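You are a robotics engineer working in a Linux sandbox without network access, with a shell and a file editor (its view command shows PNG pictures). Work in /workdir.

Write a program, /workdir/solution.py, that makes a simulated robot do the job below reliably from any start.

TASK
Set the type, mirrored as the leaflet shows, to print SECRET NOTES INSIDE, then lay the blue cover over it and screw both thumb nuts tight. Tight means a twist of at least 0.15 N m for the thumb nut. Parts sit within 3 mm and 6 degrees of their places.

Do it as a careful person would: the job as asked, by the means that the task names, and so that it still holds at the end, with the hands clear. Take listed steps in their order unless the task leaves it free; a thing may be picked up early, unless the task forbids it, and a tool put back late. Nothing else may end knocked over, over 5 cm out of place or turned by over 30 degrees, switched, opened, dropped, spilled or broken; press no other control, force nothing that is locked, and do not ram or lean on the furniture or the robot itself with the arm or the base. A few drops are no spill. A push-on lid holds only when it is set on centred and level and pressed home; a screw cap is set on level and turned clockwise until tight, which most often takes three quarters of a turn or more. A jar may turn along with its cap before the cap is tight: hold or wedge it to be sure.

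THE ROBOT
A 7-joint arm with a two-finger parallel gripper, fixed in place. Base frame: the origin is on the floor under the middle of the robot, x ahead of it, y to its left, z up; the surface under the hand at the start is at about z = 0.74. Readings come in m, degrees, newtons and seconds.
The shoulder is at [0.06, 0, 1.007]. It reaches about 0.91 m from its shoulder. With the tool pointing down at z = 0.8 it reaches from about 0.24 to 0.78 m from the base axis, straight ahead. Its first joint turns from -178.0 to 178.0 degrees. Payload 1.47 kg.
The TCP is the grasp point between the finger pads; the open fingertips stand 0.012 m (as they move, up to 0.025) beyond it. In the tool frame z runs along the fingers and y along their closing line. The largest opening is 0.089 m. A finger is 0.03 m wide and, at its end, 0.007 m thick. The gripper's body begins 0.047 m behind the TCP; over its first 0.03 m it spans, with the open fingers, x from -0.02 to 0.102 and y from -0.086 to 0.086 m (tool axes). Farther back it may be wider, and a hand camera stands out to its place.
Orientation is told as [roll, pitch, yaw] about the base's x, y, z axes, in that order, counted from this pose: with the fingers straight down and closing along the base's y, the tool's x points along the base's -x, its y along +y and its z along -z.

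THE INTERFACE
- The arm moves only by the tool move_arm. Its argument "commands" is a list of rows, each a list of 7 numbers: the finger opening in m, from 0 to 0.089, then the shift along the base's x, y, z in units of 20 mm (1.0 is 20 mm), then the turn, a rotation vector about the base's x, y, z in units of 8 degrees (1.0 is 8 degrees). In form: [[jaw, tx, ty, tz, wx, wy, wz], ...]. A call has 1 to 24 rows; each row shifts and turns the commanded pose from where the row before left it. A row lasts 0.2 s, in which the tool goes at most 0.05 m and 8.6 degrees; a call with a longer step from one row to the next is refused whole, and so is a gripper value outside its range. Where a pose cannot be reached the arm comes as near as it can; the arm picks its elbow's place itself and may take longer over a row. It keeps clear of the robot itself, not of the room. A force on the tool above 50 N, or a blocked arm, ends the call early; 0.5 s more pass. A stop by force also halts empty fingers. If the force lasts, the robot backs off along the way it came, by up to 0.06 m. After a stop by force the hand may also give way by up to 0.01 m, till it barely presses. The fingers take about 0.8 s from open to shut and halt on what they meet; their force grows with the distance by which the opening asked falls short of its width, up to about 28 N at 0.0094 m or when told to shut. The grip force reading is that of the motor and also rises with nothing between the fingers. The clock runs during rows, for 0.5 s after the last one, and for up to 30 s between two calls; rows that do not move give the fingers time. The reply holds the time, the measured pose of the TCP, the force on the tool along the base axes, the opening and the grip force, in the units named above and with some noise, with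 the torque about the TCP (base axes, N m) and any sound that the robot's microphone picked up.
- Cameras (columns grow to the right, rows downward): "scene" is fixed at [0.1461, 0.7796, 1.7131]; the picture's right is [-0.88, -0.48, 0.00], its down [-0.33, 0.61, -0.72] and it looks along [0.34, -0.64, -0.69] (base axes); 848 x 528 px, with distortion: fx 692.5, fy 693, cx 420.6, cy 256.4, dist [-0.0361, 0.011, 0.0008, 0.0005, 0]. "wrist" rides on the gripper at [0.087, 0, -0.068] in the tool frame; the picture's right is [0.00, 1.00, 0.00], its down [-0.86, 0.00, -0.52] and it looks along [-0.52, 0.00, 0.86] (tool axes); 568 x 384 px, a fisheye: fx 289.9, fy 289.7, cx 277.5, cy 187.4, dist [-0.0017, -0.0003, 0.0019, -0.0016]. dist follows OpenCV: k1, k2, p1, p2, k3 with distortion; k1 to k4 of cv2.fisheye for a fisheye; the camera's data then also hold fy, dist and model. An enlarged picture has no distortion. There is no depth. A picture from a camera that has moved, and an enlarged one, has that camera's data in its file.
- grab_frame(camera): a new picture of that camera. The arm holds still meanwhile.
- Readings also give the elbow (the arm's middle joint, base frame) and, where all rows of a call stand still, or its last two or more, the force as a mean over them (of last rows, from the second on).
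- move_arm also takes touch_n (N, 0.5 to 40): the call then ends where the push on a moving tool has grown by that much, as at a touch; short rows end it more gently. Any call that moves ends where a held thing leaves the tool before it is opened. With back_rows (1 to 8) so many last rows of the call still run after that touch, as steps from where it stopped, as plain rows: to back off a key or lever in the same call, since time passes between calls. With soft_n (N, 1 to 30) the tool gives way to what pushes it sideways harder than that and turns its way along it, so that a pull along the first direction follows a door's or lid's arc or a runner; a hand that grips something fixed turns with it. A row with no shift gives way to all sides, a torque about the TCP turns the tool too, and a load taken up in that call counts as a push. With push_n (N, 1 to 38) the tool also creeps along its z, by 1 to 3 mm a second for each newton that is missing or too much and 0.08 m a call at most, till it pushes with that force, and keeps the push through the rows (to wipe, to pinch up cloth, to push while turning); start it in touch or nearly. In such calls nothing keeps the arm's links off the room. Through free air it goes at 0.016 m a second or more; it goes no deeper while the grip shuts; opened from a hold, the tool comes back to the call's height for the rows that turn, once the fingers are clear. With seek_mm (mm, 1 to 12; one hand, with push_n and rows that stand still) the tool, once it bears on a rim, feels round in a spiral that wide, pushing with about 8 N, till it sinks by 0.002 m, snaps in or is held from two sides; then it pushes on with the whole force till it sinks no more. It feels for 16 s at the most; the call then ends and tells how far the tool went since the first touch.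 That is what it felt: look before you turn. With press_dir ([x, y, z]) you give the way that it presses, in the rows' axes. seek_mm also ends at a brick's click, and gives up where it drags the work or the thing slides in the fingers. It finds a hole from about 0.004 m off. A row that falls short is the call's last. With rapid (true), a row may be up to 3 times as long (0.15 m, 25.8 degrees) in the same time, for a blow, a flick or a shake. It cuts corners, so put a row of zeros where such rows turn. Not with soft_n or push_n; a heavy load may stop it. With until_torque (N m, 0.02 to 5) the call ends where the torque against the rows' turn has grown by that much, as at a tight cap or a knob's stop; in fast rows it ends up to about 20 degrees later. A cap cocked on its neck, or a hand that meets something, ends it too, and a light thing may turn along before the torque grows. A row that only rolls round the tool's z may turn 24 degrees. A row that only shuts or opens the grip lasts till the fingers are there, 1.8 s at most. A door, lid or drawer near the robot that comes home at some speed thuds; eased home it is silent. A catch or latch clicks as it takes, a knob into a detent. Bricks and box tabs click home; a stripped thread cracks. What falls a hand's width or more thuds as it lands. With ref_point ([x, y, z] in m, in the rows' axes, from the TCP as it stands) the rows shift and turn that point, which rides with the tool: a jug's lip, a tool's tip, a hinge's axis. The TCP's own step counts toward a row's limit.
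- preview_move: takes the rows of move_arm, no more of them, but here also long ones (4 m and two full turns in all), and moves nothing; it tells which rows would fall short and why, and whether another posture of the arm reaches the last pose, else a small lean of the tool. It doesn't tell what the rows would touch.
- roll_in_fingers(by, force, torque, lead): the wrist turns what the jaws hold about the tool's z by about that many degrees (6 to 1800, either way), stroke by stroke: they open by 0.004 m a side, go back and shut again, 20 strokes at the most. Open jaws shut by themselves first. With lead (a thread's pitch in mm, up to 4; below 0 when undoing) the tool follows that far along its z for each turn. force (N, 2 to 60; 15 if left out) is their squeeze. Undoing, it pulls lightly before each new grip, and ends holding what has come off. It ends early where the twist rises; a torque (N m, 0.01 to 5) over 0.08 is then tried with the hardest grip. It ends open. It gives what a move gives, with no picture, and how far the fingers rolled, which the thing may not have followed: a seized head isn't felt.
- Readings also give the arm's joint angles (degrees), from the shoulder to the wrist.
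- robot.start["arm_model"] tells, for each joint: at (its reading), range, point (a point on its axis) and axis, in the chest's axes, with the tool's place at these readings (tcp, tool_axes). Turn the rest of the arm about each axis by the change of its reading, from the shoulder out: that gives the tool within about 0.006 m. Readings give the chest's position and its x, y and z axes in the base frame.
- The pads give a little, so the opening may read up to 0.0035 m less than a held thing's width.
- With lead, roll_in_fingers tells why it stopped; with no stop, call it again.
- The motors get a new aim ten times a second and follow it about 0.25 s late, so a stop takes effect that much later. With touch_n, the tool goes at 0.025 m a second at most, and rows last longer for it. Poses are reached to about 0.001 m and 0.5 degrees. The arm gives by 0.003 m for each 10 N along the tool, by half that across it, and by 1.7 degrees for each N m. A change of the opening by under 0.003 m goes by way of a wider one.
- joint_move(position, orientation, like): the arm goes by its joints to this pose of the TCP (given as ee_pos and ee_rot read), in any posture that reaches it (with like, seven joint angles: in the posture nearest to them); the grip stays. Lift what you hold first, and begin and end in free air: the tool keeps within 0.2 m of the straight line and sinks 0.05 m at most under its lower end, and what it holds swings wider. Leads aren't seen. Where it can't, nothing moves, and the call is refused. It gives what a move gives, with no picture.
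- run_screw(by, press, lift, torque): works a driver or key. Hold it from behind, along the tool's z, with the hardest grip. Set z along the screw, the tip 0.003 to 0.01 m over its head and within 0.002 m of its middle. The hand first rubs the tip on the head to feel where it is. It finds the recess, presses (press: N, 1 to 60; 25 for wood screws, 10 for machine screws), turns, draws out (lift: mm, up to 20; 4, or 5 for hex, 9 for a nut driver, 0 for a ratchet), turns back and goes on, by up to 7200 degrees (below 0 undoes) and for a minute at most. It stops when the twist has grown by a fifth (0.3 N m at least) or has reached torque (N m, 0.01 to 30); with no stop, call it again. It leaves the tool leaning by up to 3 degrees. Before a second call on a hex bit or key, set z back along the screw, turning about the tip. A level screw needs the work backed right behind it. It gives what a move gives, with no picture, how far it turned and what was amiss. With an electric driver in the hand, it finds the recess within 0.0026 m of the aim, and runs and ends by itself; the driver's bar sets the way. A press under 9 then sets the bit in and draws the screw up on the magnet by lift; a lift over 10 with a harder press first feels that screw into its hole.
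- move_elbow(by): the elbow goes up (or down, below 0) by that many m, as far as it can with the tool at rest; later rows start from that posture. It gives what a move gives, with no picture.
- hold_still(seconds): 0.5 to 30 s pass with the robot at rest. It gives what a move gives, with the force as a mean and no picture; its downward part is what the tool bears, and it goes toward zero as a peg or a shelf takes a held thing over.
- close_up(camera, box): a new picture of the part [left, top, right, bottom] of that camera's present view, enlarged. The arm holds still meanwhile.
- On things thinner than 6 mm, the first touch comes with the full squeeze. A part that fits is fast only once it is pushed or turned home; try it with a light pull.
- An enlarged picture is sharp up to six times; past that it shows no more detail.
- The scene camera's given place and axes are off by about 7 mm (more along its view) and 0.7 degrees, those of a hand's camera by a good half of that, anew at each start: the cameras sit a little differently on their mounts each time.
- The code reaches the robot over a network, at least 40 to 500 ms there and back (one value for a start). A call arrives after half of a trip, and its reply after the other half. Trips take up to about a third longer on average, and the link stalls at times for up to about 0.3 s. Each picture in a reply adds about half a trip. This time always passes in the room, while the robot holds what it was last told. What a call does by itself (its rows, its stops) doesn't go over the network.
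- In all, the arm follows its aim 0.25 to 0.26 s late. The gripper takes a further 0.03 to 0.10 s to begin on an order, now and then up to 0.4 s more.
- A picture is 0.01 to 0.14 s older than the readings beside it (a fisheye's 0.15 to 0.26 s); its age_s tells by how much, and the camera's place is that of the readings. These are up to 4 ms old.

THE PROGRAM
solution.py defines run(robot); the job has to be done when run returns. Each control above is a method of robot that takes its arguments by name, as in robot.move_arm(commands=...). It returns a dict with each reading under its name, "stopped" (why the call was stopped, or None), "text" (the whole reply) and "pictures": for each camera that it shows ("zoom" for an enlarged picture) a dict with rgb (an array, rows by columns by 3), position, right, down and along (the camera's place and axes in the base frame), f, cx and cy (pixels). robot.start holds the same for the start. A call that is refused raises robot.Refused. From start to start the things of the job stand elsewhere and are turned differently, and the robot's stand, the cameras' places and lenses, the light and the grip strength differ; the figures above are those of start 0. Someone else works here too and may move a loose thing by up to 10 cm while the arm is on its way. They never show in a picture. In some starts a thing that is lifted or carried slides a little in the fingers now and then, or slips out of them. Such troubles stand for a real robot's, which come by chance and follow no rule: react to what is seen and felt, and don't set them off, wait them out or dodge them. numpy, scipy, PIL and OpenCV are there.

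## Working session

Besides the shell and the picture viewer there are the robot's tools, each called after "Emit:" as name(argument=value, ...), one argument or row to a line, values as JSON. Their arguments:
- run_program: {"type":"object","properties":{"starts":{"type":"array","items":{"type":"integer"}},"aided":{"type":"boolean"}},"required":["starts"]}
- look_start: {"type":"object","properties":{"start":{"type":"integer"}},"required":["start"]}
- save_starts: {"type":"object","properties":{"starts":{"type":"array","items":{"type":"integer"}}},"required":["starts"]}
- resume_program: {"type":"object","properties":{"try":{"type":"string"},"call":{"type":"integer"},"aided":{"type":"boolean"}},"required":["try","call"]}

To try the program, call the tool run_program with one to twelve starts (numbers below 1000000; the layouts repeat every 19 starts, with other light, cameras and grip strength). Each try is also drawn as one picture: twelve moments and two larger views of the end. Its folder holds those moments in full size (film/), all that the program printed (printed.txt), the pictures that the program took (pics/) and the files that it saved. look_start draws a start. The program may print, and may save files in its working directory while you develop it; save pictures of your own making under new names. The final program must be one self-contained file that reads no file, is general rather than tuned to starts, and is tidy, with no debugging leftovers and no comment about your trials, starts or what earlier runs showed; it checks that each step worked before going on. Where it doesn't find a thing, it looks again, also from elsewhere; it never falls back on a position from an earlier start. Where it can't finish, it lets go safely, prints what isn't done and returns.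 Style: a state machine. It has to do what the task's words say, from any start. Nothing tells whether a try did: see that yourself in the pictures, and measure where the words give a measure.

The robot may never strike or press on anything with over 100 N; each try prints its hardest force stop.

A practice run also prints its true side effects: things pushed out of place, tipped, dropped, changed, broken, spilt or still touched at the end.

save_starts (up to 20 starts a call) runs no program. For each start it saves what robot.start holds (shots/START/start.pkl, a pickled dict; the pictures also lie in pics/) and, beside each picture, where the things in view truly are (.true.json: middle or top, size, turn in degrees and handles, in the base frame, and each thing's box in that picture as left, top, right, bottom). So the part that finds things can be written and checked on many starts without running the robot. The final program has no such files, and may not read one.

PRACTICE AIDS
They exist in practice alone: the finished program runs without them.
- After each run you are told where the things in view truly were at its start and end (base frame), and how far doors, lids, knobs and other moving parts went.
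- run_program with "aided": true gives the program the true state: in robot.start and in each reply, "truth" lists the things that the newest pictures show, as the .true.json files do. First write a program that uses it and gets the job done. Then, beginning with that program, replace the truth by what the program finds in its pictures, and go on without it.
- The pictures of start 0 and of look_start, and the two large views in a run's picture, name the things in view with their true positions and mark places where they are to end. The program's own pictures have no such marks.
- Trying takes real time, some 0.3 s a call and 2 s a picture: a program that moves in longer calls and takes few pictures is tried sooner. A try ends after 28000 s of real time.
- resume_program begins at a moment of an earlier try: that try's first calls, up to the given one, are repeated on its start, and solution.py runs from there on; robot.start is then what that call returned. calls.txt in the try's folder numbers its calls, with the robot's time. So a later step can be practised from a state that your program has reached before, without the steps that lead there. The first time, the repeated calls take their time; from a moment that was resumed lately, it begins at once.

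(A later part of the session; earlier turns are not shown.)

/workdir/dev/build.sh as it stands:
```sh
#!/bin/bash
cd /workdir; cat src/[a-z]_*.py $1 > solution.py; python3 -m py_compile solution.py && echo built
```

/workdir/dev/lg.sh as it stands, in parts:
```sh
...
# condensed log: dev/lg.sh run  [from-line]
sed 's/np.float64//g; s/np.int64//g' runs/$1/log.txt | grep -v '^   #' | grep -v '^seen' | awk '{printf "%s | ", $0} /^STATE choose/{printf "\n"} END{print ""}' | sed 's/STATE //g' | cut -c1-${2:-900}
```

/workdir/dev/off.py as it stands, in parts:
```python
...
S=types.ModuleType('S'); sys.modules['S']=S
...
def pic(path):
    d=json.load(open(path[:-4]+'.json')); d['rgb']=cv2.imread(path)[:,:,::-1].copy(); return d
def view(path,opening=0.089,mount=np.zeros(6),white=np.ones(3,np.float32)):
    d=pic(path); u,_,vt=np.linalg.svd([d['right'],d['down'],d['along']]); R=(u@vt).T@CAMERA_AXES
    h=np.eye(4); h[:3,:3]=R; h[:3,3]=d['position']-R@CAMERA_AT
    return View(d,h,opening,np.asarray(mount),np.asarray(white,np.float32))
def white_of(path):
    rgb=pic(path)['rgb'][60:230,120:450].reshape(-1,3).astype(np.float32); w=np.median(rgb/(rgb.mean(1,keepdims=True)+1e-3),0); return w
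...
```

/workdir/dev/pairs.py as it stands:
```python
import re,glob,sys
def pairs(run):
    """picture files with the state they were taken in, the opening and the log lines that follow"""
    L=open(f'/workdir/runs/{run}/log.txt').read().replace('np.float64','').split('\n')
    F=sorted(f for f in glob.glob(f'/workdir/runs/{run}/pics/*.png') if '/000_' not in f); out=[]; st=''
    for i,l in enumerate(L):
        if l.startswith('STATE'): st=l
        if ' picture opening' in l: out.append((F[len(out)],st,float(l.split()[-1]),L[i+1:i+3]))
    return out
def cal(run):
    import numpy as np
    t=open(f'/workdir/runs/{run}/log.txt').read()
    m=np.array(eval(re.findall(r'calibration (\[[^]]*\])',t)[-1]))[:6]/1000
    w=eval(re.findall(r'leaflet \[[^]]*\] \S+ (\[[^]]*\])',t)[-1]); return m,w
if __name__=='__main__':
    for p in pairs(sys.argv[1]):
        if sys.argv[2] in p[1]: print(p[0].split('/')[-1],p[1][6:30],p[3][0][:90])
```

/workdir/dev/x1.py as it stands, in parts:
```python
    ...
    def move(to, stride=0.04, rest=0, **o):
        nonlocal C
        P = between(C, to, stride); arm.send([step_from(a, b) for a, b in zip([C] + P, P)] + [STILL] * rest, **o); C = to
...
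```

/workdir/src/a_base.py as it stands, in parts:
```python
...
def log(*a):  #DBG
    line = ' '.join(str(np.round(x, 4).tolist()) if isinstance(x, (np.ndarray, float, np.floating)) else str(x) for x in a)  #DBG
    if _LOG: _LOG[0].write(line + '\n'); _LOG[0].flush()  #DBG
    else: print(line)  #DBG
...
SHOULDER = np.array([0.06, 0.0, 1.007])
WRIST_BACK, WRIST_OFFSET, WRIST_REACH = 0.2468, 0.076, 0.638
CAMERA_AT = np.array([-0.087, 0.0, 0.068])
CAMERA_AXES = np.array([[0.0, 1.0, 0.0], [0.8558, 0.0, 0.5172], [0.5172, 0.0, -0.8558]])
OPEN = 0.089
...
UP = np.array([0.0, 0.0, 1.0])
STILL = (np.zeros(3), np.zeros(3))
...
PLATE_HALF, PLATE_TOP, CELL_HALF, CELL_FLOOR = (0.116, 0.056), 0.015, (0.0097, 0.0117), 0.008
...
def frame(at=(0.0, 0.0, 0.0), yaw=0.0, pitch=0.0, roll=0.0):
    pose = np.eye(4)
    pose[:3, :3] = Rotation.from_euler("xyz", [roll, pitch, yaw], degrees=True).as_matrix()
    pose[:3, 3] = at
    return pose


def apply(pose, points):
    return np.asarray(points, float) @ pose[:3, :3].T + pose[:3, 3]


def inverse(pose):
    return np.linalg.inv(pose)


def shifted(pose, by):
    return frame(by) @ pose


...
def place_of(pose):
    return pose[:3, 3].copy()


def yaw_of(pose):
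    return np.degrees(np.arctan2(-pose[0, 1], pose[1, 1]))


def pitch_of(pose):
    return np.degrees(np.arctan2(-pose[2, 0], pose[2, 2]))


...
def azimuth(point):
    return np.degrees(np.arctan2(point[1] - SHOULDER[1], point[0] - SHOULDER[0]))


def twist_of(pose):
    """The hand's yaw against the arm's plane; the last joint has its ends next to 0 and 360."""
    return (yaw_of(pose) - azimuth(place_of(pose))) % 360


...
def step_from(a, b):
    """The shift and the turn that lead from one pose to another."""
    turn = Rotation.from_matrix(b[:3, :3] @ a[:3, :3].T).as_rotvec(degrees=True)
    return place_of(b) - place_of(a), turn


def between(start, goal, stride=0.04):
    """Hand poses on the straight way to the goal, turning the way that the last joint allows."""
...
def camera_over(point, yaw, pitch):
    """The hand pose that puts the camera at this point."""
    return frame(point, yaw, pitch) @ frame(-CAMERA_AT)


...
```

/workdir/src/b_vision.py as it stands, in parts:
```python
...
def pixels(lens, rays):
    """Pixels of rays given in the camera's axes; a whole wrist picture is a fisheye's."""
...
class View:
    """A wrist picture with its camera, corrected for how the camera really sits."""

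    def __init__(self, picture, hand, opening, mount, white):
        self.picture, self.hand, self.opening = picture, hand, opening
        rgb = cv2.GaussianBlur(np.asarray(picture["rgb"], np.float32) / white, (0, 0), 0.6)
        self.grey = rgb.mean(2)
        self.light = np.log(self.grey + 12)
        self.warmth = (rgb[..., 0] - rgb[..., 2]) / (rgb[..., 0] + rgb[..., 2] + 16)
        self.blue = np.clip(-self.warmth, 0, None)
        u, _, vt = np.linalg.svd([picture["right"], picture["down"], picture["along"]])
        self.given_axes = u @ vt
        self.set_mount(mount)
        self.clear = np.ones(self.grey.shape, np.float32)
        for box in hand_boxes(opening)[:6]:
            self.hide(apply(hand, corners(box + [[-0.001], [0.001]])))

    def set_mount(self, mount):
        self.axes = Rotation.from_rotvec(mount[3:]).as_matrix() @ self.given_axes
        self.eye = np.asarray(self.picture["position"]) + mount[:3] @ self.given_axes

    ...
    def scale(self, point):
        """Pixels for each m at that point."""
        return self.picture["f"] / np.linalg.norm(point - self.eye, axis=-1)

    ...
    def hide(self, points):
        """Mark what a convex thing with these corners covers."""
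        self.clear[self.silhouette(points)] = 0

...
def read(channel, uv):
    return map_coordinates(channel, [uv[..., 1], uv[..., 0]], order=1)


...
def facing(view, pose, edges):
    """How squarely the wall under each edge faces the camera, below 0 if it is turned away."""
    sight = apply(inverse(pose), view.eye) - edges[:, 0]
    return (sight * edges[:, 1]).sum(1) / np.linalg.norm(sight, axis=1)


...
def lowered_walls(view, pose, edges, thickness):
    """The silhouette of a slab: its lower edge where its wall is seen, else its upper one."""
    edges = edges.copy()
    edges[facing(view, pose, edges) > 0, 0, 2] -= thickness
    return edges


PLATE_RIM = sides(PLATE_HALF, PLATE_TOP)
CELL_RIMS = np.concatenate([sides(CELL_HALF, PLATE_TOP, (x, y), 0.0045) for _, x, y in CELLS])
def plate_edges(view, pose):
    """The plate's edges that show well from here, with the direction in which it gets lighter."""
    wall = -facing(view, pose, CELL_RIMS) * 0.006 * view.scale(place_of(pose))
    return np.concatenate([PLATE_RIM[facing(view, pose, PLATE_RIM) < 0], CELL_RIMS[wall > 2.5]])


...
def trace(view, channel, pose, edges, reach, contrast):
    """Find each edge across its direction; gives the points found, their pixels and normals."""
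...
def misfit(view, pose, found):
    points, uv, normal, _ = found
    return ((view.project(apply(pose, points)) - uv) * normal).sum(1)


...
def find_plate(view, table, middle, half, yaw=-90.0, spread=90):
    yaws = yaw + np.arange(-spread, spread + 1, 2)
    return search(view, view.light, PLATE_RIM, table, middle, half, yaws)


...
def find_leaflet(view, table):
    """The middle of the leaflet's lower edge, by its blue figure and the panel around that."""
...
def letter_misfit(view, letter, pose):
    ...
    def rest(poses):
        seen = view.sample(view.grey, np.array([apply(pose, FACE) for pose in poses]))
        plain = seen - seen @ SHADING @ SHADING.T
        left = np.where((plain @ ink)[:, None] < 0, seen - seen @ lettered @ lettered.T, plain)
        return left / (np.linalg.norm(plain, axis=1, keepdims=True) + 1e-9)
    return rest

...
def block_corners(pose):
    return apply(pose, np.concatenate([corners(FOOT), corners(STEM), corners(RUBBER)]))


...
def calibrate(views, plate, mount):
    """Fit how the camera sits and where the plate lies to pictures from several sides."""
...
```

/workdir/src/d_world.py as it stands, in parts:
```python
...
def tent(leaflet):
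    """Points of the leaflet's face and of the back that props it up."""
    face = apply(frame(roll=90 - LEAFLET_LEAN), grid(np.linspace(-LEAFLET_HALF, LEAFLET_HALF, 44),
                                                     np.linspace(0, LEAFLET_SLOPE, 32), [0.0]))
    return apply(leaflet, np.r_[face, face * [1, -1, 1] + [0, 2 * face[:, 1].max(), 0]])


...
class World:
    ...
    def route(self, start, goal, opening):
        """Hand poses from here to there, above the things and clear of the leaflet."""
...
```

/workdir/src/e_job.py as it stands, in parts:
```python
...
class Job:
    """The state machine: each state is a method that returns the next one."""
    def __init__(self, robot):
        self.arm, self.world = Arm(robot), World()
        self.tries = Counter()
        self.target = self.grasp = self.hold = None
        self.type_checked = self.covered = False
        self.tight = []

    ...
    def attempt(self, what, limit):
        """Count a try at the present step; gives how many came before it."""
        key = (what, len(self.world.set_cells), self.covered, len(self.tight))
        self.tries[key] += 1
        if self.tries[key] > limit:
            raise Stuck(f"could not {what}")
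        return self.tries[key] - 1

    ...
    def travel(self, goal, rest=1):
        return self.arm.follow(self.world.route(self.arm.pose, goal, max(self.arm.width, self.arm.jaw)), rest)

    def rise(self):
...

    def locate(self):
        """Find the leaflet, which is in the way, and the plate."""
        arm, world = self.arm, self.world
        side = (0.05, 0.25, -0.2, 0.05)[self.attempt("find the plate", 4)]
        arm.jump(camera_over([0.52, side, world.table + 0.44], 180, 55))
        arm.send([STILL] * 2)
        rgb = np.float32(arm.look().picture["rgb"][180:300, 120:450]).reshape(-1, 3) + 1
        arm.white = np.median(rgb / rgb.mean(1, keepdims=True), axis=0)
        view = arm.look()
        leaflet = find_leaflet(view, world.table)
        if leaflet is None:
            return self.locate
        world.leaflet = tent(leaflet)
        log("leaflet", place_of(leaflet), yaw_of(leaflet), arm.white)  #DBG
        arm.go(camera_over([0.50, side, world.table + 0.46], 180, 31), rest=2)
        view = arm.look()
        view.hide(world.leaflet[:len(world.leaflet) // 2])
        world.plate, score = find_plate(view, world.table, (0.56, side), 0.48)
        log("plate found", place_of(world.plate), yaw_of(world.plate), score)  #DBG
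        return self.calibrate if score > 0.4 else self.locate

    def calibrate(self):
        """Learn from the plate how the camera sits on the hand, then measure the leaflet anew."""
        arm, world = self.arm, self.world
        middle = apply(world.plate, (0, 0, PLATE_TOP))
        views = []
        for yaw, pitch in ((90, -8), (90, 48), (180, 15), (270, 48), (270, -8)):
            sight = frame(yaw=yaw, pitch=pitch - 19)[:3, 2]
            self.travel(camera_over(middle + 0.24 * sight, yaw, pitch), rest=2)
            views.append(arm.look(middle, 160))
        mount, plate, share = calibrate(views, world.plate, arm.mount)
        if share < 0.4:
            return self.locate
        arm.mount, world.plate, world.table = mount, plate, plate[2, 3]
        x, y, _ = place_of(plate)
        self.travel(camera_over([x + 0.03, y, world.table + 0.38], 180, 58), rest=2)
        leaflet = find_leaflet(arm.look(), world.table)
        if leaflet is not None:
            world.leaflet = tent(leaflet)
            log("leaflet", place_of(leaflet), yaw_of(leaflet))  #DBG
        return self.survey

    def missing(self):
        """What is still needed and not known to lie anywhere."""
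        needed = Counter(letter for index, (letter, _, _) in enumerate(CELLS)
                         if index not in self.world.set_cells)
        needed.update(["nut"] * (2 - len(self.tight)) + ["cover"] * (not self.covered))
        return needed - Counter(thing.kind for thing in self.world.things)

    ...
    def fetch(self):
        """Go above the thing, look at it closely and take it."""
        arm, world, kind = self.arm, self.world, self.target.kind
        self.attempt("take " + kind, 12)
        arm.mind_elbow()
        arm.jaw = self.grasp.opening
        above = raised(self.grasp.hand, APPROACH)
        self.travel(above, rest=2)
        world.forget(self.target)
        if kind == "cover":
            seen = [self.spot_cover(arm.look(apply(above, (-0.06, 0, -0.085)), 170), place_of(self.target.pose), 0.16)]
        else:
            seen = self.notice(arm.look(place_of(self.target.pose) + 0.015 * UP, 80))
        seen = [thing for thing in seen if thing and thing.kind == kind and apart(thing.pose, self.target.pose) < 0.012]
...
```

Emit:
run_program(
  starts=[3],
)

```text
start 3: the program ran to its end; ended at 49 s after 52 calls; force stops 0; side effects: none; picture: runs/013_start3/film.png
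truly, at the start (base frame, m): type block middle [0.53, 0.241, 0.756], turned -5.0 degrees; type block middle [0.71, -0.163, 0.756], turned 35.0 degrees; type block middle [0.485, 0.348, 0.756], turned -139.0 degrees; type block middle [0.441, -0.095, 0.756], turned 77.0 degrees; type block middle [0.532, -0.136, 0.756], turned -67.0 degrees; type block middle [0.621, 0.231, 0.756], turned 129.0 degrees; type block middle [0.397, 0.047, 0.756], turned -88.0 degrees; type block middle [0.539, -0.199, 0.756], turned 49.0 degrees; type block middle [0.682, 0.313, 0.756], turned -89.0 degrees; type block middle [0.716, -0.064, 0.756], turned -36.0 degrees; type block middle [0.606, -0.209, 0.756], turned -15.0 degrees; type block middle [0.484, 0.259, 0.756], turned -21.0 degrees; type block middle [0.383, 0.092, 0.756], turned 85.0 degrees; type block middle [0.392, 0.185, 0.756], turned 151.0 degrees; type block middle [0.734, 0.271, 0.756], turned 139.0 degrees; type block middle [0.594, 0.419, 0.756], turned -147.0 degrees
truly, at the end (base frame, m): type block middle [0.53, 0.241, 0.756], turned -5.0 degrees; type block middle [0.71, -0.163, 0.756], turned 35.0 degrees; type block middle [0.485, 0.348, 0.756], turned -139.0 degrees; type block middle [0.441, -0.095, 0.756], turned 77.0 degrees; type block middle [0.532, -0.136, 0.756], turned -67.0 degrees; type block middle [0.621, 0.231, 0.756], turned 129.0 degrees; type block middle [0.397, 0.047, 0.756], turned -88.0 degrees; type block middle [0.539, -0.199, 0.756], turned 49.0 degrees; type block middle [0.682, 0.313, 0.756], turned -89.0 degrees; type block middle [0.716, -0.064, 0.756], turned -36.0 degrees; type block middle [0.606, -0.209, 0.756], turned -15.0 degrees; type block middle [0.484, 0.259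, 0.756], turned -21.0 degrees; type block middle [0.383, 0.092, 0.756], turned 85.0 degrees; type block middle [0.392, 0.185, 0.756], turned 151.0 degrees; type block middle [0.734, 0.271, 0.756], turned 139.0 degrees; type block middle [0.594, 0.419, 0.756], turned -147.0 degrees
start ([-86.5, 0.7, 67.8], [0.05, -0.04, -0.02])
(0, 0, 0) -90 ([-86.9, -0.2, 68.0], [0.06, 0.06, -0.01]) [-86.8, -0.3, 67.6] [-86.9, -0.3, 67.8] ([-86.9, -0.3, 67.8], [0.07, 0.06, -0.02])
(0.03, 0, 0) -90 ([-87.1, -0.4, 68.0], [0.07, 0.06, -0.01]) [-87.0, -0.3, 67.7] [-87.0, -0.5, 67.8] ([-87.1, -0.5, 67.8], [0.1, 0.06, 0.0])
(0, 0, 0) -90 ([-87.1, 0.2, 67.8], [-0.01, 0.05, -0.01]) [-87.0, -0.2, 67.7] [-87.1, 0.1, 67.8] ([-87.1, 0.0, 67.8], [0.08, 0.05, -0.01])
(0, 0.03, 0) -90 ([-86.8, -0.2, 67.8], [0.08, 0.04, 0.02]) [-87.3, -0.2, 67.9] [-86.9, -0.2, 67.8] ([-86.9, -0.2, 67.8], [0.08, 0.06, -0.0])
(0, 0, 0) -90 ([-87.2, -0.4, 67.8], [0.09, 0.07, -0.0]) [-86.9, -0.5, 67.8] [-87.1, -0.4, 67.7] ([-87.1, -0.4, 67.8], [0.09, 0.05, -0.0])
(0, 0, 0.03) -90 ([-87.2, -0.2, 67.7], [0.01, 0.06, -0.01]) [-87.3, -0.4, 68.1] [-87.2, -0.4, 67.8] ([-87.2, -0.4, 67.8], [0.08, 0.06, -0.0])
(0, 0, 0) -90 ([-87.3, -0.2, 68.0], [0.06, 0.05, 0.02]) [-87.4, -0.1, 67.8] [-87.3, -0.1, 68.0] ([-87.3, -0.1, 68.0], [0.08, 0.06, -0.0])
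(0, 0, 0) -130 ([-87.0, -0.5, 67.8], [-0.03, 0.03, 0.01]) [-87.1, -0.3, 67.9] [-87.0, -0.4, 67.8] ([-87.0, -0.4, 67.8], [-0.04, 0.03, -0.04])
(0, 0, 0) -90 ([-87.0, 0.0, 67.8], [0.01, 0.08, -0.01]) [-87.1, -0.1, 67.7] [-87.0, 0.0, 67.8] ([-87.0, 0.0, 67.9], [0.02, 0.08, -0.08])
(0, 0, 0) 90 ([-86.0, 0.2, 67.8], [-0.06, -0.04, 0.03]) [-85.9, 0.3, 67.8] [-86.0, 0.2, 67.9] ([-86.0, 0.2, 67.9], [-0.07, -0.04, -0.04])
```

```bash
cd /workdir && cat > src/c_arm.py <<'E'
# ---------------------------------------------------------------- the arm

class Arm:
    """Moves and pictures. It keeps the measured pose, and the aim from which rows count."""

    def __init__(self, robot):
        self.robot = robot
        self.lens = robot.start["pictures"]["wrist"]
        self.mount = np.zeros(6)
        self.white = np.ones(3, np.float32)
        self.bias = np.zeros(3)
        self.jaw = OPEN
        self.calls = 0  #DBG
        self.note(robot.start)

    def note(self, reply, aim=None):
        """Take in a reply; False if the call was stopped or fell short."""
        self.reply = reply
        roll, pitch, yaw = reply["ee_rot"]
        self.pose = frame(reply["ee_pos"] + self.bias, yaw, pitch, roll)
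        self.width = reply["width"]
        done = not reply["stopped"] and "out of reach" not in reply["text"]
        self.aim = aim if done and aim is not None else self.pose
        extra = [l[:150] for l in reply['text'].split('\n') if not l.startswith(('time', 'ee_', 'contact_f', 'ft_t', 'width', 'finger_f', 'joint', 'elbow', 'chest', 'mean force'))]  #DBG
        log('   #%d' % self.calls, 't', reply['time'], place_of(self.pose), reply['ee_rot'], 'e', ((place_of(self.pose) - place_of(self.aim)) * 1000).round(1), 'F', reply['contact_force'], 'Tz', reply['ft_torque'][2], 'w', reply['width'], 'q', [round(q) for q in reply['joint angles']], *extra); self.calls += 1  #DBG
        return done

    def send(self, rows, **options):
        """Run rows of (shift, turn); False if they were stopped or fell short."""
        for first in range(0, len(rows), 24):
            aim, commands = self.aim.copy(), []
            for shift, turn in rows[first:first + 24]:
                aim[:3, 3] += shift
                aim[:3, :3] = Rotation.from_rotvec(turn, degrees=True).as_matrix() @ aim[:3, :3]
                commands.append([float(x) for x in (self.jaw, *shift / 0.02, *turn / 8)])
            reply = self.robot.move_arm(commands=commands, **options)
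            if not self.note(reply, None if "push_n" in options else aim):
                return False
        return True

    def follow(self, poses, rest=0, **options):
        rows = [step_from(a, b) for a, b in zip([self.aim] + poses, poses)]
        done = self.send(rows + [STILL] * rest, **options)
        if done and rest:
            self.aim = shifted(self.aim, 0.2 * (place_of(self.pose) - place_of(self.aim)))
        return done

    def go(self, goal, rest=0, **options):
        return self.follow(between(self.aim, goal), rest, **options)

    def feel(self, goal, force=5.0, stride=0.005, rest=0):
        """Go slowly and stop at a touch; False if something was touched."""
        return self.follow(between(self.aim, goal, stride), rest, touch_n=force)

    def settle(self, goal, tolerance=0.0003, tries=5, turn_tolerance=0.3):
        """Work off the little that the joints' friction leaves of a move."""
        for _ in range(tries):
            shift, turn = step_from(self.pose, goal)
            there = np.hypot(*shift[:2]) < tolerance and abs(shift[2]) < 0.0008
            if there and abs(turn).max() < turn_tolerance or np.linalg.norm(shift) > 0.01:
                break
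            turn = np.clip(turn, -4, 4) * (abs(turn) > turn_tolerance / 2)
            self.send([(0.6 * shift, 0.8 * turn), STILL])

    def jump(self, goal):
        """Go by the joints, into the posture with the elbow up."""
        like = [azimuth(place_of(goal)), 20, 0, 100, 0, 70, 180 - twist_of(goal)]
        self.note(self.robot.joint_move(
            position=[float(x) for x in place_of(goal) - self.bias],
            orientation=[0.0, float(pitch_of(goal)), float(yaw_of(goal))],
            like=[float(x) for x in like]), goal)
        self.send([STILL])

    def mind_elbow(self):
        """Bring the elbow back up if it has swung aside."""
        wrist = apply(self.pose, WRIST_BACK * UP)
        aside = frame(yaw=azimuth(wrist))[:3, 1] @ (self.reply["elbow"] - SHOULDER)
        if abs(aside) > 0.14:
            self.note(self.robot.move_elbow(by=0.2))

    def is_tangled(self):
        """Whether the wrist has turned over or the first joints work against each other."""
        angles = self.reply["joint angles"]
        return angles[5] < 0 or abs(angles[4]) > 100 or abs(angles[2]) > 100

    def grip(self, jaw):
        self.jaw = jaw
        self.send([STILL])
        return self.width

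    def look(self, point=None, half=142):
        """A whole wrist picture, or an enlarged one of half that many pixels around a point."""
        if point is None:
            picture = self.robot.grab_frame(camera="wrist")["pictures"]["wrist"]
        else:
            ray = CAMERA_AXES @ (apply(inverse(self.pose), point) - CAMERA_AT)
            size = np.array(self.lens["rgb"].shape[1::-1])
            middle = np.clip(pixels(self.lens, ray), half, size - half)
            box = [int(x) for x in (*(middle - half), *(middle + half))]
            picture = self.robot.close_up(camera="wrist", box=box)["pictures"]["zoom"]
        view = View(picture, self.width, self.mount, self.white)
        off = place_of(view.hand) - place_of(self.pose)
        log('   #%d picture' % self.calls, 'off', (off * 1000).round(1), 'opening', self.width); self.calls += 1  #DBG
        self.bias = self.bias + 0.3 * np.clip(off, -0.001, 0.001)
        return view


E
python3 - <<'E'
s=open('src/a_base.py').read()
s=s.replace("CAMERA_AT = np.array([-0.087, 0.0, 0.068])","CAMERA_AT = np.array([-0.0865, 0.0, 0.0678])")
s=s.replace("[0.8558, 0.0, 0.5172], [0.5172, 0.0, -0.8558]","[0.85596, 0.0, 0.51704], [0.51704, 0.0, -0.85596]")
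open('src/a_base.py','w').write(s)
s=open('src/b_vision.py').read()
s=s.replace('''    def __init__(self, picture, hand, opening, mount, white):
        self.picture, self.hand, self.opening = picture, hand, opening
''','''    def __init__(self, picture, opening, mount, white):
        self.picture = picture
''')
s=s.replace("self.light = np.log(self.grey + 12)","self.light = self.grey / (cv2.GaussianBlur(self.grey, (0, 0), 15) + 12)")
s=s.replace('''        self.set_mount(mount)
        self.clear''','''        self.hand = np.eye(4)
        self.hand[:3, :3] = self.given_axes.T @ CAMERA_AXES
        self.hand[:3, 3] = picture["position"] - self.hand[:3, :3] @ CAMERA_AT
        self.set_mount(mount)
        self.clear''')
s=s.replace("self.hide(apply(hand, corners","self.hide(apply(self.hand, corners")
s=s.replace("return np.concatenate([PLATE_RIM[facing(view, pose, PLATE_RIM) < 0], CELL_RIMS[wall > 2.5]])","return np.concatenate([lowered_walls(view, pose, PLATE_RIM, PLATE_TOP), CELL_RIMS[wall > 2.5]])")
s=s.replace('''        return left / (np.linalg.norm(plain, axis=1, keepdims=True) + 1e-9)
''','''        grain = np.full((len(seen), 1), 20.0)
        return np.c_[left, grain] / np.linalg.norm(np.c_[plain, grain], axis=1, keepdims=True)
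''')
open('src/b_vision.py','w').write(s)
s=open('dev/off.py').read()
s=s[:s.index('    d=pic(path); u')]+"    return View(pic(path),opening,np.asarray(mount),np.asarray(white,np.float32))\n"+s[s.index('def white_of'):]
open('dev/off.py','w').write(s)
E
cat > dev/t21.py <<'E'
from off import *; import pairs
# joint fit of calibration views + two close views (first hover and check pictures; plate moved little)
for run,pl in (('011_start2',(0.5206,0.0796,-90.05)),('011_start0',(0.5696,-0.0201,-89.8)),('011_start1',(0.5697,0.0803,-90.4))):
    m,w=pairs.cal(run); P=pairs.pairs(run); C=[p for p in P if 'calibrate' in p[1] and 'zoom' in p[0]]; H=[p for p in P if 'set_block' in p[1]][:1]
    plate=frame((pl[0],pl[1],0.74),pl[2])
    for L in (C,C+H):
        V=[view(p[0],p[2],m,w) for p in L]
        if len(L)>5: V[-1].hide(block_corners(V[-1].hand@frame((0.004,0,-0.038))))
        fp=S.find_plate; S.find_plate=lambda v,*a:(plate,1)
        mount,pose,sh=calibrate(V,plate,m); S.find_plate=fp
        for v in V:
            e=plate_edges(v,pose); out=[]
            for name,sel in (('top',(e[:,0,2]>0.01)&(abs(e[:,0,:2])>[0.11,0.055]).any(1)),('low',e[:,0,2]<0.01),('cell',(abs(e[:,0,:2])<[0.11,0.055]).all(1))):
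                if sel.sum()<3: continue
                f=trace(v,v.light,pose,e[sel],0.0015,0.02); r=misfit(v,pose,f)/v.scale(place_of(pose))*1000
                if len(r)>3: out.append('%s %d/%d %.2f+-%.2f'%(name,len(r),f[3],np.median(r),r.std()))
            if len(L)>5: print('    ',out)
E
python3 dev/t21.py | sed 's/np.int64//g'
```

```text
calibration [2.13, -0.49, -6.69, 3.01, -6.35, -1.22, -0.02, -0.01, 0.39, -0.02] [0.7, 0.96, 0.88, 0.89, 0.98] [(211), (221), (136), (221), (221)] [0.5206, 0.0796, 0.7404] -90.0657
calibration [2.16, -1.24, -6.92, 5.84, -5.07, -6.74, -0.08, -0.01, 0.46, -0.33] [0.84, 0.95, 0.82, 0.84, 0.96, 0.63] [(211), (221), (136), (221), (221), (55)] [0.5206, 0.0797, 0.7405] -90.3775
     ['top 111/136 -0.02+-0.19', 'cell 75/75 -0.20+-0.18']
     ['top 113/114 0.04+-0.17', 'low 18/22 -0.23+-0.27', 'cell 85/85 -0.19+-0.16']
     ['top 119/136 0.07+-0.24']
     ['top 114/136 0.06+-0.29', 'cell 85/85 0.11+-0.17']
     ['top 114/114 0.06+-0.10', 'low 22/22 -0.45+-0.05', 'cell 85/85 0.07+-0.08']
     ['top 9/11 -0.55+-0.26', 'cell 44/44 -0.01+-0.33']
calibration [1.91, 0.55, -8.4, -4.99, -8.59, -5.84, 0.12, 0.03, 0.45, 0.09] [0.94, 0.99, 0.99, 0.83, 1.0] [(211), (221), (136), (221), (221)] [0.5696, -0.0202, 0.7405] -89.7106
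calibration [1.52, 0.09, -8.41, -3.29, -7.87, -16.42, 0.2, -0.03, 0.46, -0.49] [0.95, 0.98, 1.0, 0.79, 1.0, 0.62] [(211), (221), (136), (221), (221), (64)] [0.5696, -0.0203, 0.7405] -90.2889
     ['top 126/136 0.07+-0.18', 'cell 75/75 0.01+-0.18']
     ['top 113/114 0.05+-0.15', 'low 19/22 -0.07+-0.12', 'cell 85/85 -0.08+-0.13']
     ['top 136/136 -0.03+-0.12']
     ['top 114/136 0.16+-0.35', 'cell 85/85 -0.05+-0.21']
     ['top 113/114 -0.04+-0.15', 'low 22/22 -0.22+-0.09', 'cell 85/85 0.03+-0.10']
     ['top 11/16 -0.05+-0.03', 'cell 48/48 -0.03+-0.23']
calibration [2.34, -0.19, -3.35, 2.44, 4.77, 1.46, -0.07, 0.02, 0.98, 0.04] [0.85, 0.89, 0.88, 0.86, 1.0] [(221), (221), (136), (221), (221)] [0.5697, 0.0804, 0.741] -90.3581
calibration [2.65, -0.62, -3.51, 4.17, 6.49, -1.36, -0.05, 0.01, 1.01, -0.12] [0.86, 0.86, 0.87, 0.85, 0.99, 0.65] [(221), (221), (136), (221), (221), (94)] [0.5697, 0.0804, 0.741] -90.5203
     ['top 107/136 0.02+-0.19', 'cell 85/85 0.05+-0.13']
     ['top 112/114 0.05+-0.27', 'low 16/22 -0.57+-0.18', 'cell 85/85 -0.06+-0.13']
     ['top 121/136 -0.08+-0.14']
     ['top 112/136 0.00+-0.27', 'cell 85/85 -0.07+-0.14']
     ['top 136/136 0.01+-0.17', 'cell 85/85 -0.08+-0.14']
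     ['top 11/11 0.09+-0.19', 'cell 83/83 -0.04+-0.32']
```

```bash
cd /workdir && python3 - <<'E'
s=open('src/e_job.py').read()
old=s[s.index('    def locate(self):'):s.index('    def missing(self):')]
new='''    def locate(self):
        """Find the leaflet, which is in the way, and the plate."""
        arm, world = self.arm, self.world
        side = (0.05, 0.25, -0.2, 0.05)[self.attempt("find the plate", 4)]
        arm.jump(camera_over([0.52, side, world.table + 0.44], 180, 55))
        picture = arm.look().picture
        rgb = np.float32(picture["rgb"][180:300, 120:450]).reshape(-1, 3) + 1
        arm.white = np.median(rgb / rgb.mean(1, keepdims=True), axis=0)
        self.far_view = View(picture, arm.width, arm.mount, arm.white)
        leaflet = find_leaflet(self.far_view, world.table)
        if leaflet is None:
            return self.locate
        world.leaflet = tent(leaflet)
        log("leaflet", place_of(leaflet), yaw_of(leaflet), arm.white)  #DBG
        arm.jump(camera_over([0.50, side, world.table + 0.46], 180, 31))
        view = arm.look()
        view.hide(world.leaflet[:len(world.leaflet) // 2])
        world.plate, score = find_plate(view, world.table, (0.56, side), 0.48)
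        log("plate found", place_of(world.plate), yaw_of(world.plate), score)  #DBG
        return self.calibrate if score > 0.4 else self.locate

    def calibrate(self):
        """Learn from the plate how the camera sits on the hand, then measure the leaflet anew."""
        arm, world = self.arm, self.world
        middle = apply(world.plate, (0, 0, PLATE_TOP))
        views = []
        for yaw, pitch in ((90, 0), (90, 48), (180, 15), (270, 48), (270, 0)):
            sight = frame(yaw=yaw, pitch=pitch - 25)[:3, 2]
            far, near = (camera_over(middle + reach * sight, yaw, pitch) for reach in (0.25, 0.15))
            arm.jump(far)
            views.append(arm.look(middle, 160))
            if not pitch:
                arm.feel(near, rest=2)
                views.append(arm.look(middle, 160))
                arm.go(far)
        mount, plate, share = calibrate(views, world.plate, arm.mount)
        if share < 0.4:
            return self.locate
        arm.mount, world.plate, world.table = mount, plate, plate[2, 3]
        self.far_view.set_mount(mount)
        leaflet = find_leaflet(self.far_view, world.table)
        if leaflet is not None:
            world.leaflet = tent(leaflet)
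        return self.survey

'''
s=s.replace(old,new)
s=s.replace("self.target = self.grasp = self.hold = None","self.far_view = self.target = self.grasp = self.hold = None")
s=s.replace('''        return self.arm.follow(self.world.route(self.arm.pose, goal, max(self.arm.width, self.arm.jaw)), rest)
''','''        """Go over the things to a pose; False if the hand didn't get there."""
        arm, world = self.arm, self.world
        opening = max(arm.width, arm.jaw)
        if arm.is_tangled():
            hub = frame((0.46, np.clip(arm.pose[1, 3], -0.2, 0.2), world.table + 0.27), 180)
            arm.follow(world.route(arm.aim, hub, opening))
            arm.jump(hub)
        arm.mind_elbow()
        return arm.follow(world.route(arm.aim, goal, opening), rest)
''')
s=s.replace("        arm.mind_elbow()\n        arm.jaw = self.grasp.opening","        arm.jaw = self.grasp.opening")
open('src/e_job.py','w').write(s)
s=open('dev/pairs.py').read()
s=s.replace("' picture opening' in l","' picture o' in l")
open('dev/pairs.py','w').write(s)
E
cat > dev/x2.py <<'E'

Job.survey = lambda self: None
E
dev/build.sh dev/x2.py
```

```text
built
```

Emit:
run_program(
  starts=[0,1,2,3,6],
)

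```text
start 0: the program ran to its end; ended at 53 s after 27 calls; force stops 0; side effects: none; picture: runs/014_start0/film.png
truly, at the start (base frame, m): type block middle [0.598, -0.277, 0.756], turned 78.0 degrees; type block middle [0.784, -0.298, 0.756], turned -27.0 degrees; type block middle [0.314, 0.116, 0.756], turned 59.0 degrees; type block middle [0.737, -0.199, 0.756], turned 88.0 degrees; type block middle [0.561, -0.201, 0.756], turned -162.0 degrees; type block middle [0.53, 0.168, 0.756], turned -27.0 degrees; type block middle [0.59, -0.415, 0.756], turned 105.0 degrees; type block middle [0.634, -0.183, 0.756], turned 121.0 degrees; type block middle [0.651, 0.155, 0.756], turned -9.0 degrees; type block middle [0.681, 0.26, 0.756], turned -79.0 degrees; type block middle [0.517, -0.286, 0.756], turned -123.0 degrees; type block middle [0.596, 0.161, 0.756], turned 16.0 degrees; type block middle [0.631, -0.325, 0.756], turned 61.0 degrees; type block middle [0.596, 0.338, 0.756], turned -25.0 degrees; type block middle [0.418, -0.056, 0.756], turned -143.0 degrees; type block middle [0.479, 0.176, 0.756], turned -101.0 degrees
truly, at the end (base frame, m): type block middle [0.598, -0.277, 0.756], turned 78.0 degrees; type block middle [0.314, 0.116, 0.756], turned 59.0 degrees; type block middle [0.737, -0.199, 0.756], turned 88.0 degrees; type block middle [0.561, -0.201, 0.756], turned -162.0 degrees; type block middle [0.53, 0.168, 0.756], turned -27.0 degrees; type block middle [0.59, -0.415, 0.756], turned 105.0 degrees; type block middle [0.634, -0.183, 0.756], turned 121.0 degrees; type block middle [0.651, 0.155, 0.756], turned -9.0 degrees; type block middle [0.681, 0.26, 0.756], turned -79.0 degrees; type block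 middle [0.517, -0.286, 0.756], turned -123.0 degrees; type block middle [0.596, 0.161, 0.756], turned 16.0 degrees; type block middle [0.631, -0.325, 0.756], turned 61.0 degrees; type block middle [0.596, 0.338, 0.756], turned -25.0 degrees; type block middle [0.418, -0.056, 0.756], turned -143.0 degrees; type block middle [0.479, 0.176, 0.756], turned -101.0 degrees; type block middle [0.74, 0.304, 0.756], turned 161.0 degrees

start 1: the program ran to its end; ended at 48 s after 27 calls; force stops 0; side effects: none; picture: runs/014_start1/film.png
truly, at the start (base frame, m): type block middle [0.404, 0.146, 0.756], turned 100.0 degrees; type block middle [0.438, -0.154, 0.756], turned -156.0 degrees; type block middle [0.759, 0.241, 0.756], turned 105.0 degrees; type block middle [0.548, -0.144, 0.756], turned -85.0 degrees; type block middle [0.594, -0.118, 0.756], turned -54.0 degrees; type block middle [0.543, 0.409, 0.756], turned -39.0 degrees; type block middle [0.377, -0.135, 0.756], turned -151.0 degrees; type block middle [0.655, -0.111, 0.756], turned -17.0 degrees; type block middle [0.496, 0.365, 0.756], turned -31.0 degrees; type block middle [0.768, 0.296, 0.756], turned -72.0 degrees; type block middle [0.766, -0.167, 0.756], turned 56.0 degrees; type block middle [0.402, -0.072, 0.756], turned -94.0 degrees; type block middle [0.741, -0.089, 0.756], turned 2.0 degrees; type block middle [0.433, 0.251, 0.756], turned -111.0 degrees; type block middle [0.65, 0.432, 0.756], turned -128.0 degrees; type block middle [0.429, 0.194, 0.756], turned 41.0 degrees
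truly, at the end (base frame, m): type block middle [0.404, 0.146, 0.756], turned 100.0 degrees; type block middle [0.438, -0.154, 0.756], turned -156.0 degrees; type block middle [0.759, 0.241, 0.756], turned 105.0 degrees; type block middle [0.548, -0.144, 0.756], turned -85.0 degrees; type block middle [0.594, -0.118, 0.756], turned -54.0 degrees; type block middle [0.543, 0.409, 0.756], turned -39.0 degrees; type block middle [0.377, -0.135, 0.756], turned -151.0 degrees; type block middle [0.655, -0.111, 0.756], turned -17.0 degrees; type block middle [0.496, 0.365, 0.756], turned -31.0 degrees; type block middle [0.768, 0.296, 0.756], turned -72.0 degrees; type block middle [0.402, -0.072, 0.756], turned -94.0 degrees; type block middle [0.741, -0.089, 0.756], turned 2.0 degrees; type block middle [0.433, 0.251, 0.756], turned -111.0 degrees; type block middle [0.65, 0.432, 0.756], turned -128.0 degrees; type block middle [0.429, 0.194, 0.756], turned 41.0 degrees; type block middle [0.464, -0.014, 0.756], turned -151.0 degrees

start 2: the program ran to its end; ended at 48 s after 27 calls; force stops 0; side effects: none; picture: runs/014_start2/film.png
truly, at the start (base frame, m): type block middle [0.435, -0.256, 0.756], turned -33.0 degrees; type block middle [0.745, 0.042, 0.756], turned 71.0 degrees; type block middle [0.362, 0.422, 0.756], turned -45.0 degrees; type block middle [0.383, 0.039, 0.756], turned 155.0 degrees; type block middle [0.744, -0.01, 0.756], turned -126.0 degrees; type block middle [0.51, 0.283, 0.756], turned -49.0 degrees; type block middle [0.718, -0.11, 0.756], turned -131.0 degrees; type block middle [0.689, -0.21, 0.756], turned 9.0 degrees; type block middle [0.405, 0.181, 0.756], turned 130.0 degrees; type block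 middle [0.382, 0.278, 0.756], turned 163.0 degrees; type block middle [0.548, -0.091, 0.756], turned 88.0 degrees; type block middle [0.591, 0.236, 0.756], turned -61.0 degrees; type block middle [0.353, 0.088, 0.756], turned 165.0 degrees; type block middle [0.631, 0.439, 0.756], turned -58.0 degrees; type block middle [0.733, 0.25, 0.756], turned -171.0 degrees; type block middle [0.356, 0.215, 0.756], turned -3.0 degrees
truly, at the end (base frame, m): type block middle [0.435, -0.256, 0.756], turned -33.0 degrees; type block middle [0.745, 0.042, 0.756], turned 71.0 degrees; type block middle [0.362, 0.422, 0.756], turned -45.0 degrees; type block middle [0.383, 0.039, 0.756], turned 155.0 degrees; type block middle [0.744, -0.01, 0.756], turned -126.0 degrees; type block middle [0.51, 0.283, 0.756], turned -49.0 degrees; type block middle [0.718, -0.11, 0.756], turned -131.0 degrees; type block middle [0.689, -0.21, 0.756], turned 9.0 degrees; type block middle [0.405, 0.181, 0.756], turned 130.0 degrees; type block middle [0.382, 0.278, 0.756], turned 163.0 degrees; type block middle [0.548, -0.091, 0.756], turned 88.0 degrees; type block middle [0.591, 0.236, 0.756], turned -61.0 degrees; type block middle [0.353, 0.088, 0.756], turned 165.0 degrees; type block middle [0.631, 0.439, 0.756], turned -58.0 degrees; type block middle [0.733, 0.25, 0.756], turned -171.0 degrees; type block middle [0.356, 0.215, 0.756], turned -3.0 degrees

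start 3: the program ran to its end; ended at 48 s after 27 calls; force stops 0; side effects: none; picture: runs/014_start3/film.png
truly, at the start (base frame, m): type block middle [0.53, 0.241, 0.756], turned -5.0 degrees; type block middle [0.71, -0.163, 0.756], turned 35.0 degrees; type block middle [0.485, 0.348, 0.756], turned -139.0 degrees; type block middle [0.441, -0.095, 0.756], turned 77.0 degrees; type block middle [0.532, -0.136, 0.756], turned -67.0 degrees; type block middle [0.621, 0.231, 0.756], turned 129.0 degrees; type block middle [0.397, 0.047, 0.756], turned -88.0 degrees; type block middle [0.539, -0.199, 0.756], turned 49.0 degrees; type block middle [0.682, 0.313, 0.756], turned -89.0 degrees; type block middle [0.716, -0.064, 0.756], turned -36.0 degrees; type block middle [0.606, -0.209, 0.756], turned -15.0 degrees; type block middle [0.484, 0.259, 0.756], turned -21.0 degrees; type block middle [0.383, 0.092, 0.756], turned 85.0 degrees; type block middle [0.392, 0.185, 0.756], turned 151.0 degrees; type block middle [0.734, 0.271, 0.756], turned 139.0 degrees; type block middle [0.594, 0.419, 0.756], turned -147.0 degrees
truly, at the end (base frame, m): type block middle [0.53, 0.241, 0.756], turned -5.0 degrees; type block middle [0.71, -0.163, 0.756], turned 35.0 degrees; type block middle [0.485, 0.348, 0.756], turned -139.0 degrees; type block middle [0.441, -0.095, 0.756], turned 77.0 degrees; type block middle [0.532, -0.136, 0.756], turned -67.0 degrees; type block middle [0.621, 0.231, 0.756], turned 129.0 degrees; type block middle [0.397, 0.047, 0.756], turned -88.0 degrees; type block middle [0.539, -0.199, 0.756], turned 49.0 degrees; type block middle [0.682, 0.313, 0.756], turned -89.0 degrees; type block middle [0.716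, -0.064, 0.756], turned -36.0 degrees; type block middle [0.606, -0.209, 0.756], turned -15.0 degrees; type block middle [0.484, 0.259, 0.756], turned -21.0 degrees; type block middle [0.383, 0.092, 0.756], turned 85.0 degrees; type block middle [0.392, 0.185, 0.756], turned 151.0 degrees; type block middle [0.734, 0.271, 0.756], turned 139.0 degrees; type block middle [0.594, 0.419, 0.756], turned -147.0 degrees

start 6: the program ran to its end; ended at 56 s after 27 calls; force stops 0; side effects: none; picture: runs/014_start6/film.png
truly, at the start (base frame, m): type block middle [0.415, -0.115, 0.756], turned -106.0 degrees; type block middle [0.356, -0.138, 0.756], turned 117.0 degrees; type block middle [0.479, 0.192, 0.756], turned -133.0 degrees; type block middle [0.583, -0.428, 0.756], turned 123.0 degrees; type block middle [0.653, -0.456, 0.756], turned -167.0 degrees; type block middle [0.538, 0.073, 0.756], turned 44.0 degrees; type block middle [0.429, -0.43, 0.756], turned -61.0 degrees; type block middle [0.747, -0.278, 0.756], turned 106.0 degrees; type block middle [0.667, 0.191, 0.756], turned 80.0 degrees; type block middle [0.492, 0.042, 0.756], turned -142.0 degrees; type block middle [0.441, -0.338, 0.756], turned 2.0 degrees; type block middle [0.367, 0.082, 0.756], turned 84.0 degrees; type block middle [0.581, -0.363, 0.756], turned -14.0 degrees; type block middle [0.626, 0.112, 0.756], turned -51.0 degrees; type block middle [0.399, 0.259, 0.756], turned 90.0 degrees; type block middle [0.426, -0.159, 0.756], turned 111.0 degrees
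truly, at the end (base frame, m): type block middle [0.415, -0.115, 0.756], turned -106.0 degrees; type block middle [0.356, -0.138, 0.756], turned 117.0 degrees; type block middle [0.479, 0.192, 0.756], turned -133.0 degrees; type block middle [0.583, -0.428, 0.756], turned 123.0 degrees; type block middle [0.653, -0.456, 0.756], turned -167.0 degrees; type block middle [0.538, 0.073, 0.756], turned 44.0 degrees; type block middle [0.429, -0.43, 0.756], turned -61.0 degrees; type block middle [0.747, -0.278, 0.756], turned 106.0 degrees; type block middle [0.492, 0.042, 0.756], turned -142.0 degrees; type block middle [0.441, -0.338, 0.756], turned 2.0 degrees; type block middle [0.367, 0.082, 0.756], turned 84.0 degrees; type block middle [0.581, -0.363, 0.756], turned -14.0 degrees; type block middle [0.626, 0.112, 0.756], turned -51.0 degrees; type block middle [0.399, 0.259, 0.756], turned 90.0 degrees; type block middle [0.426, -0.159, 0.756], turned 111.0 degrees; type block middle [0.743, 0.167, 0.756], turned 170.0 degrees
```

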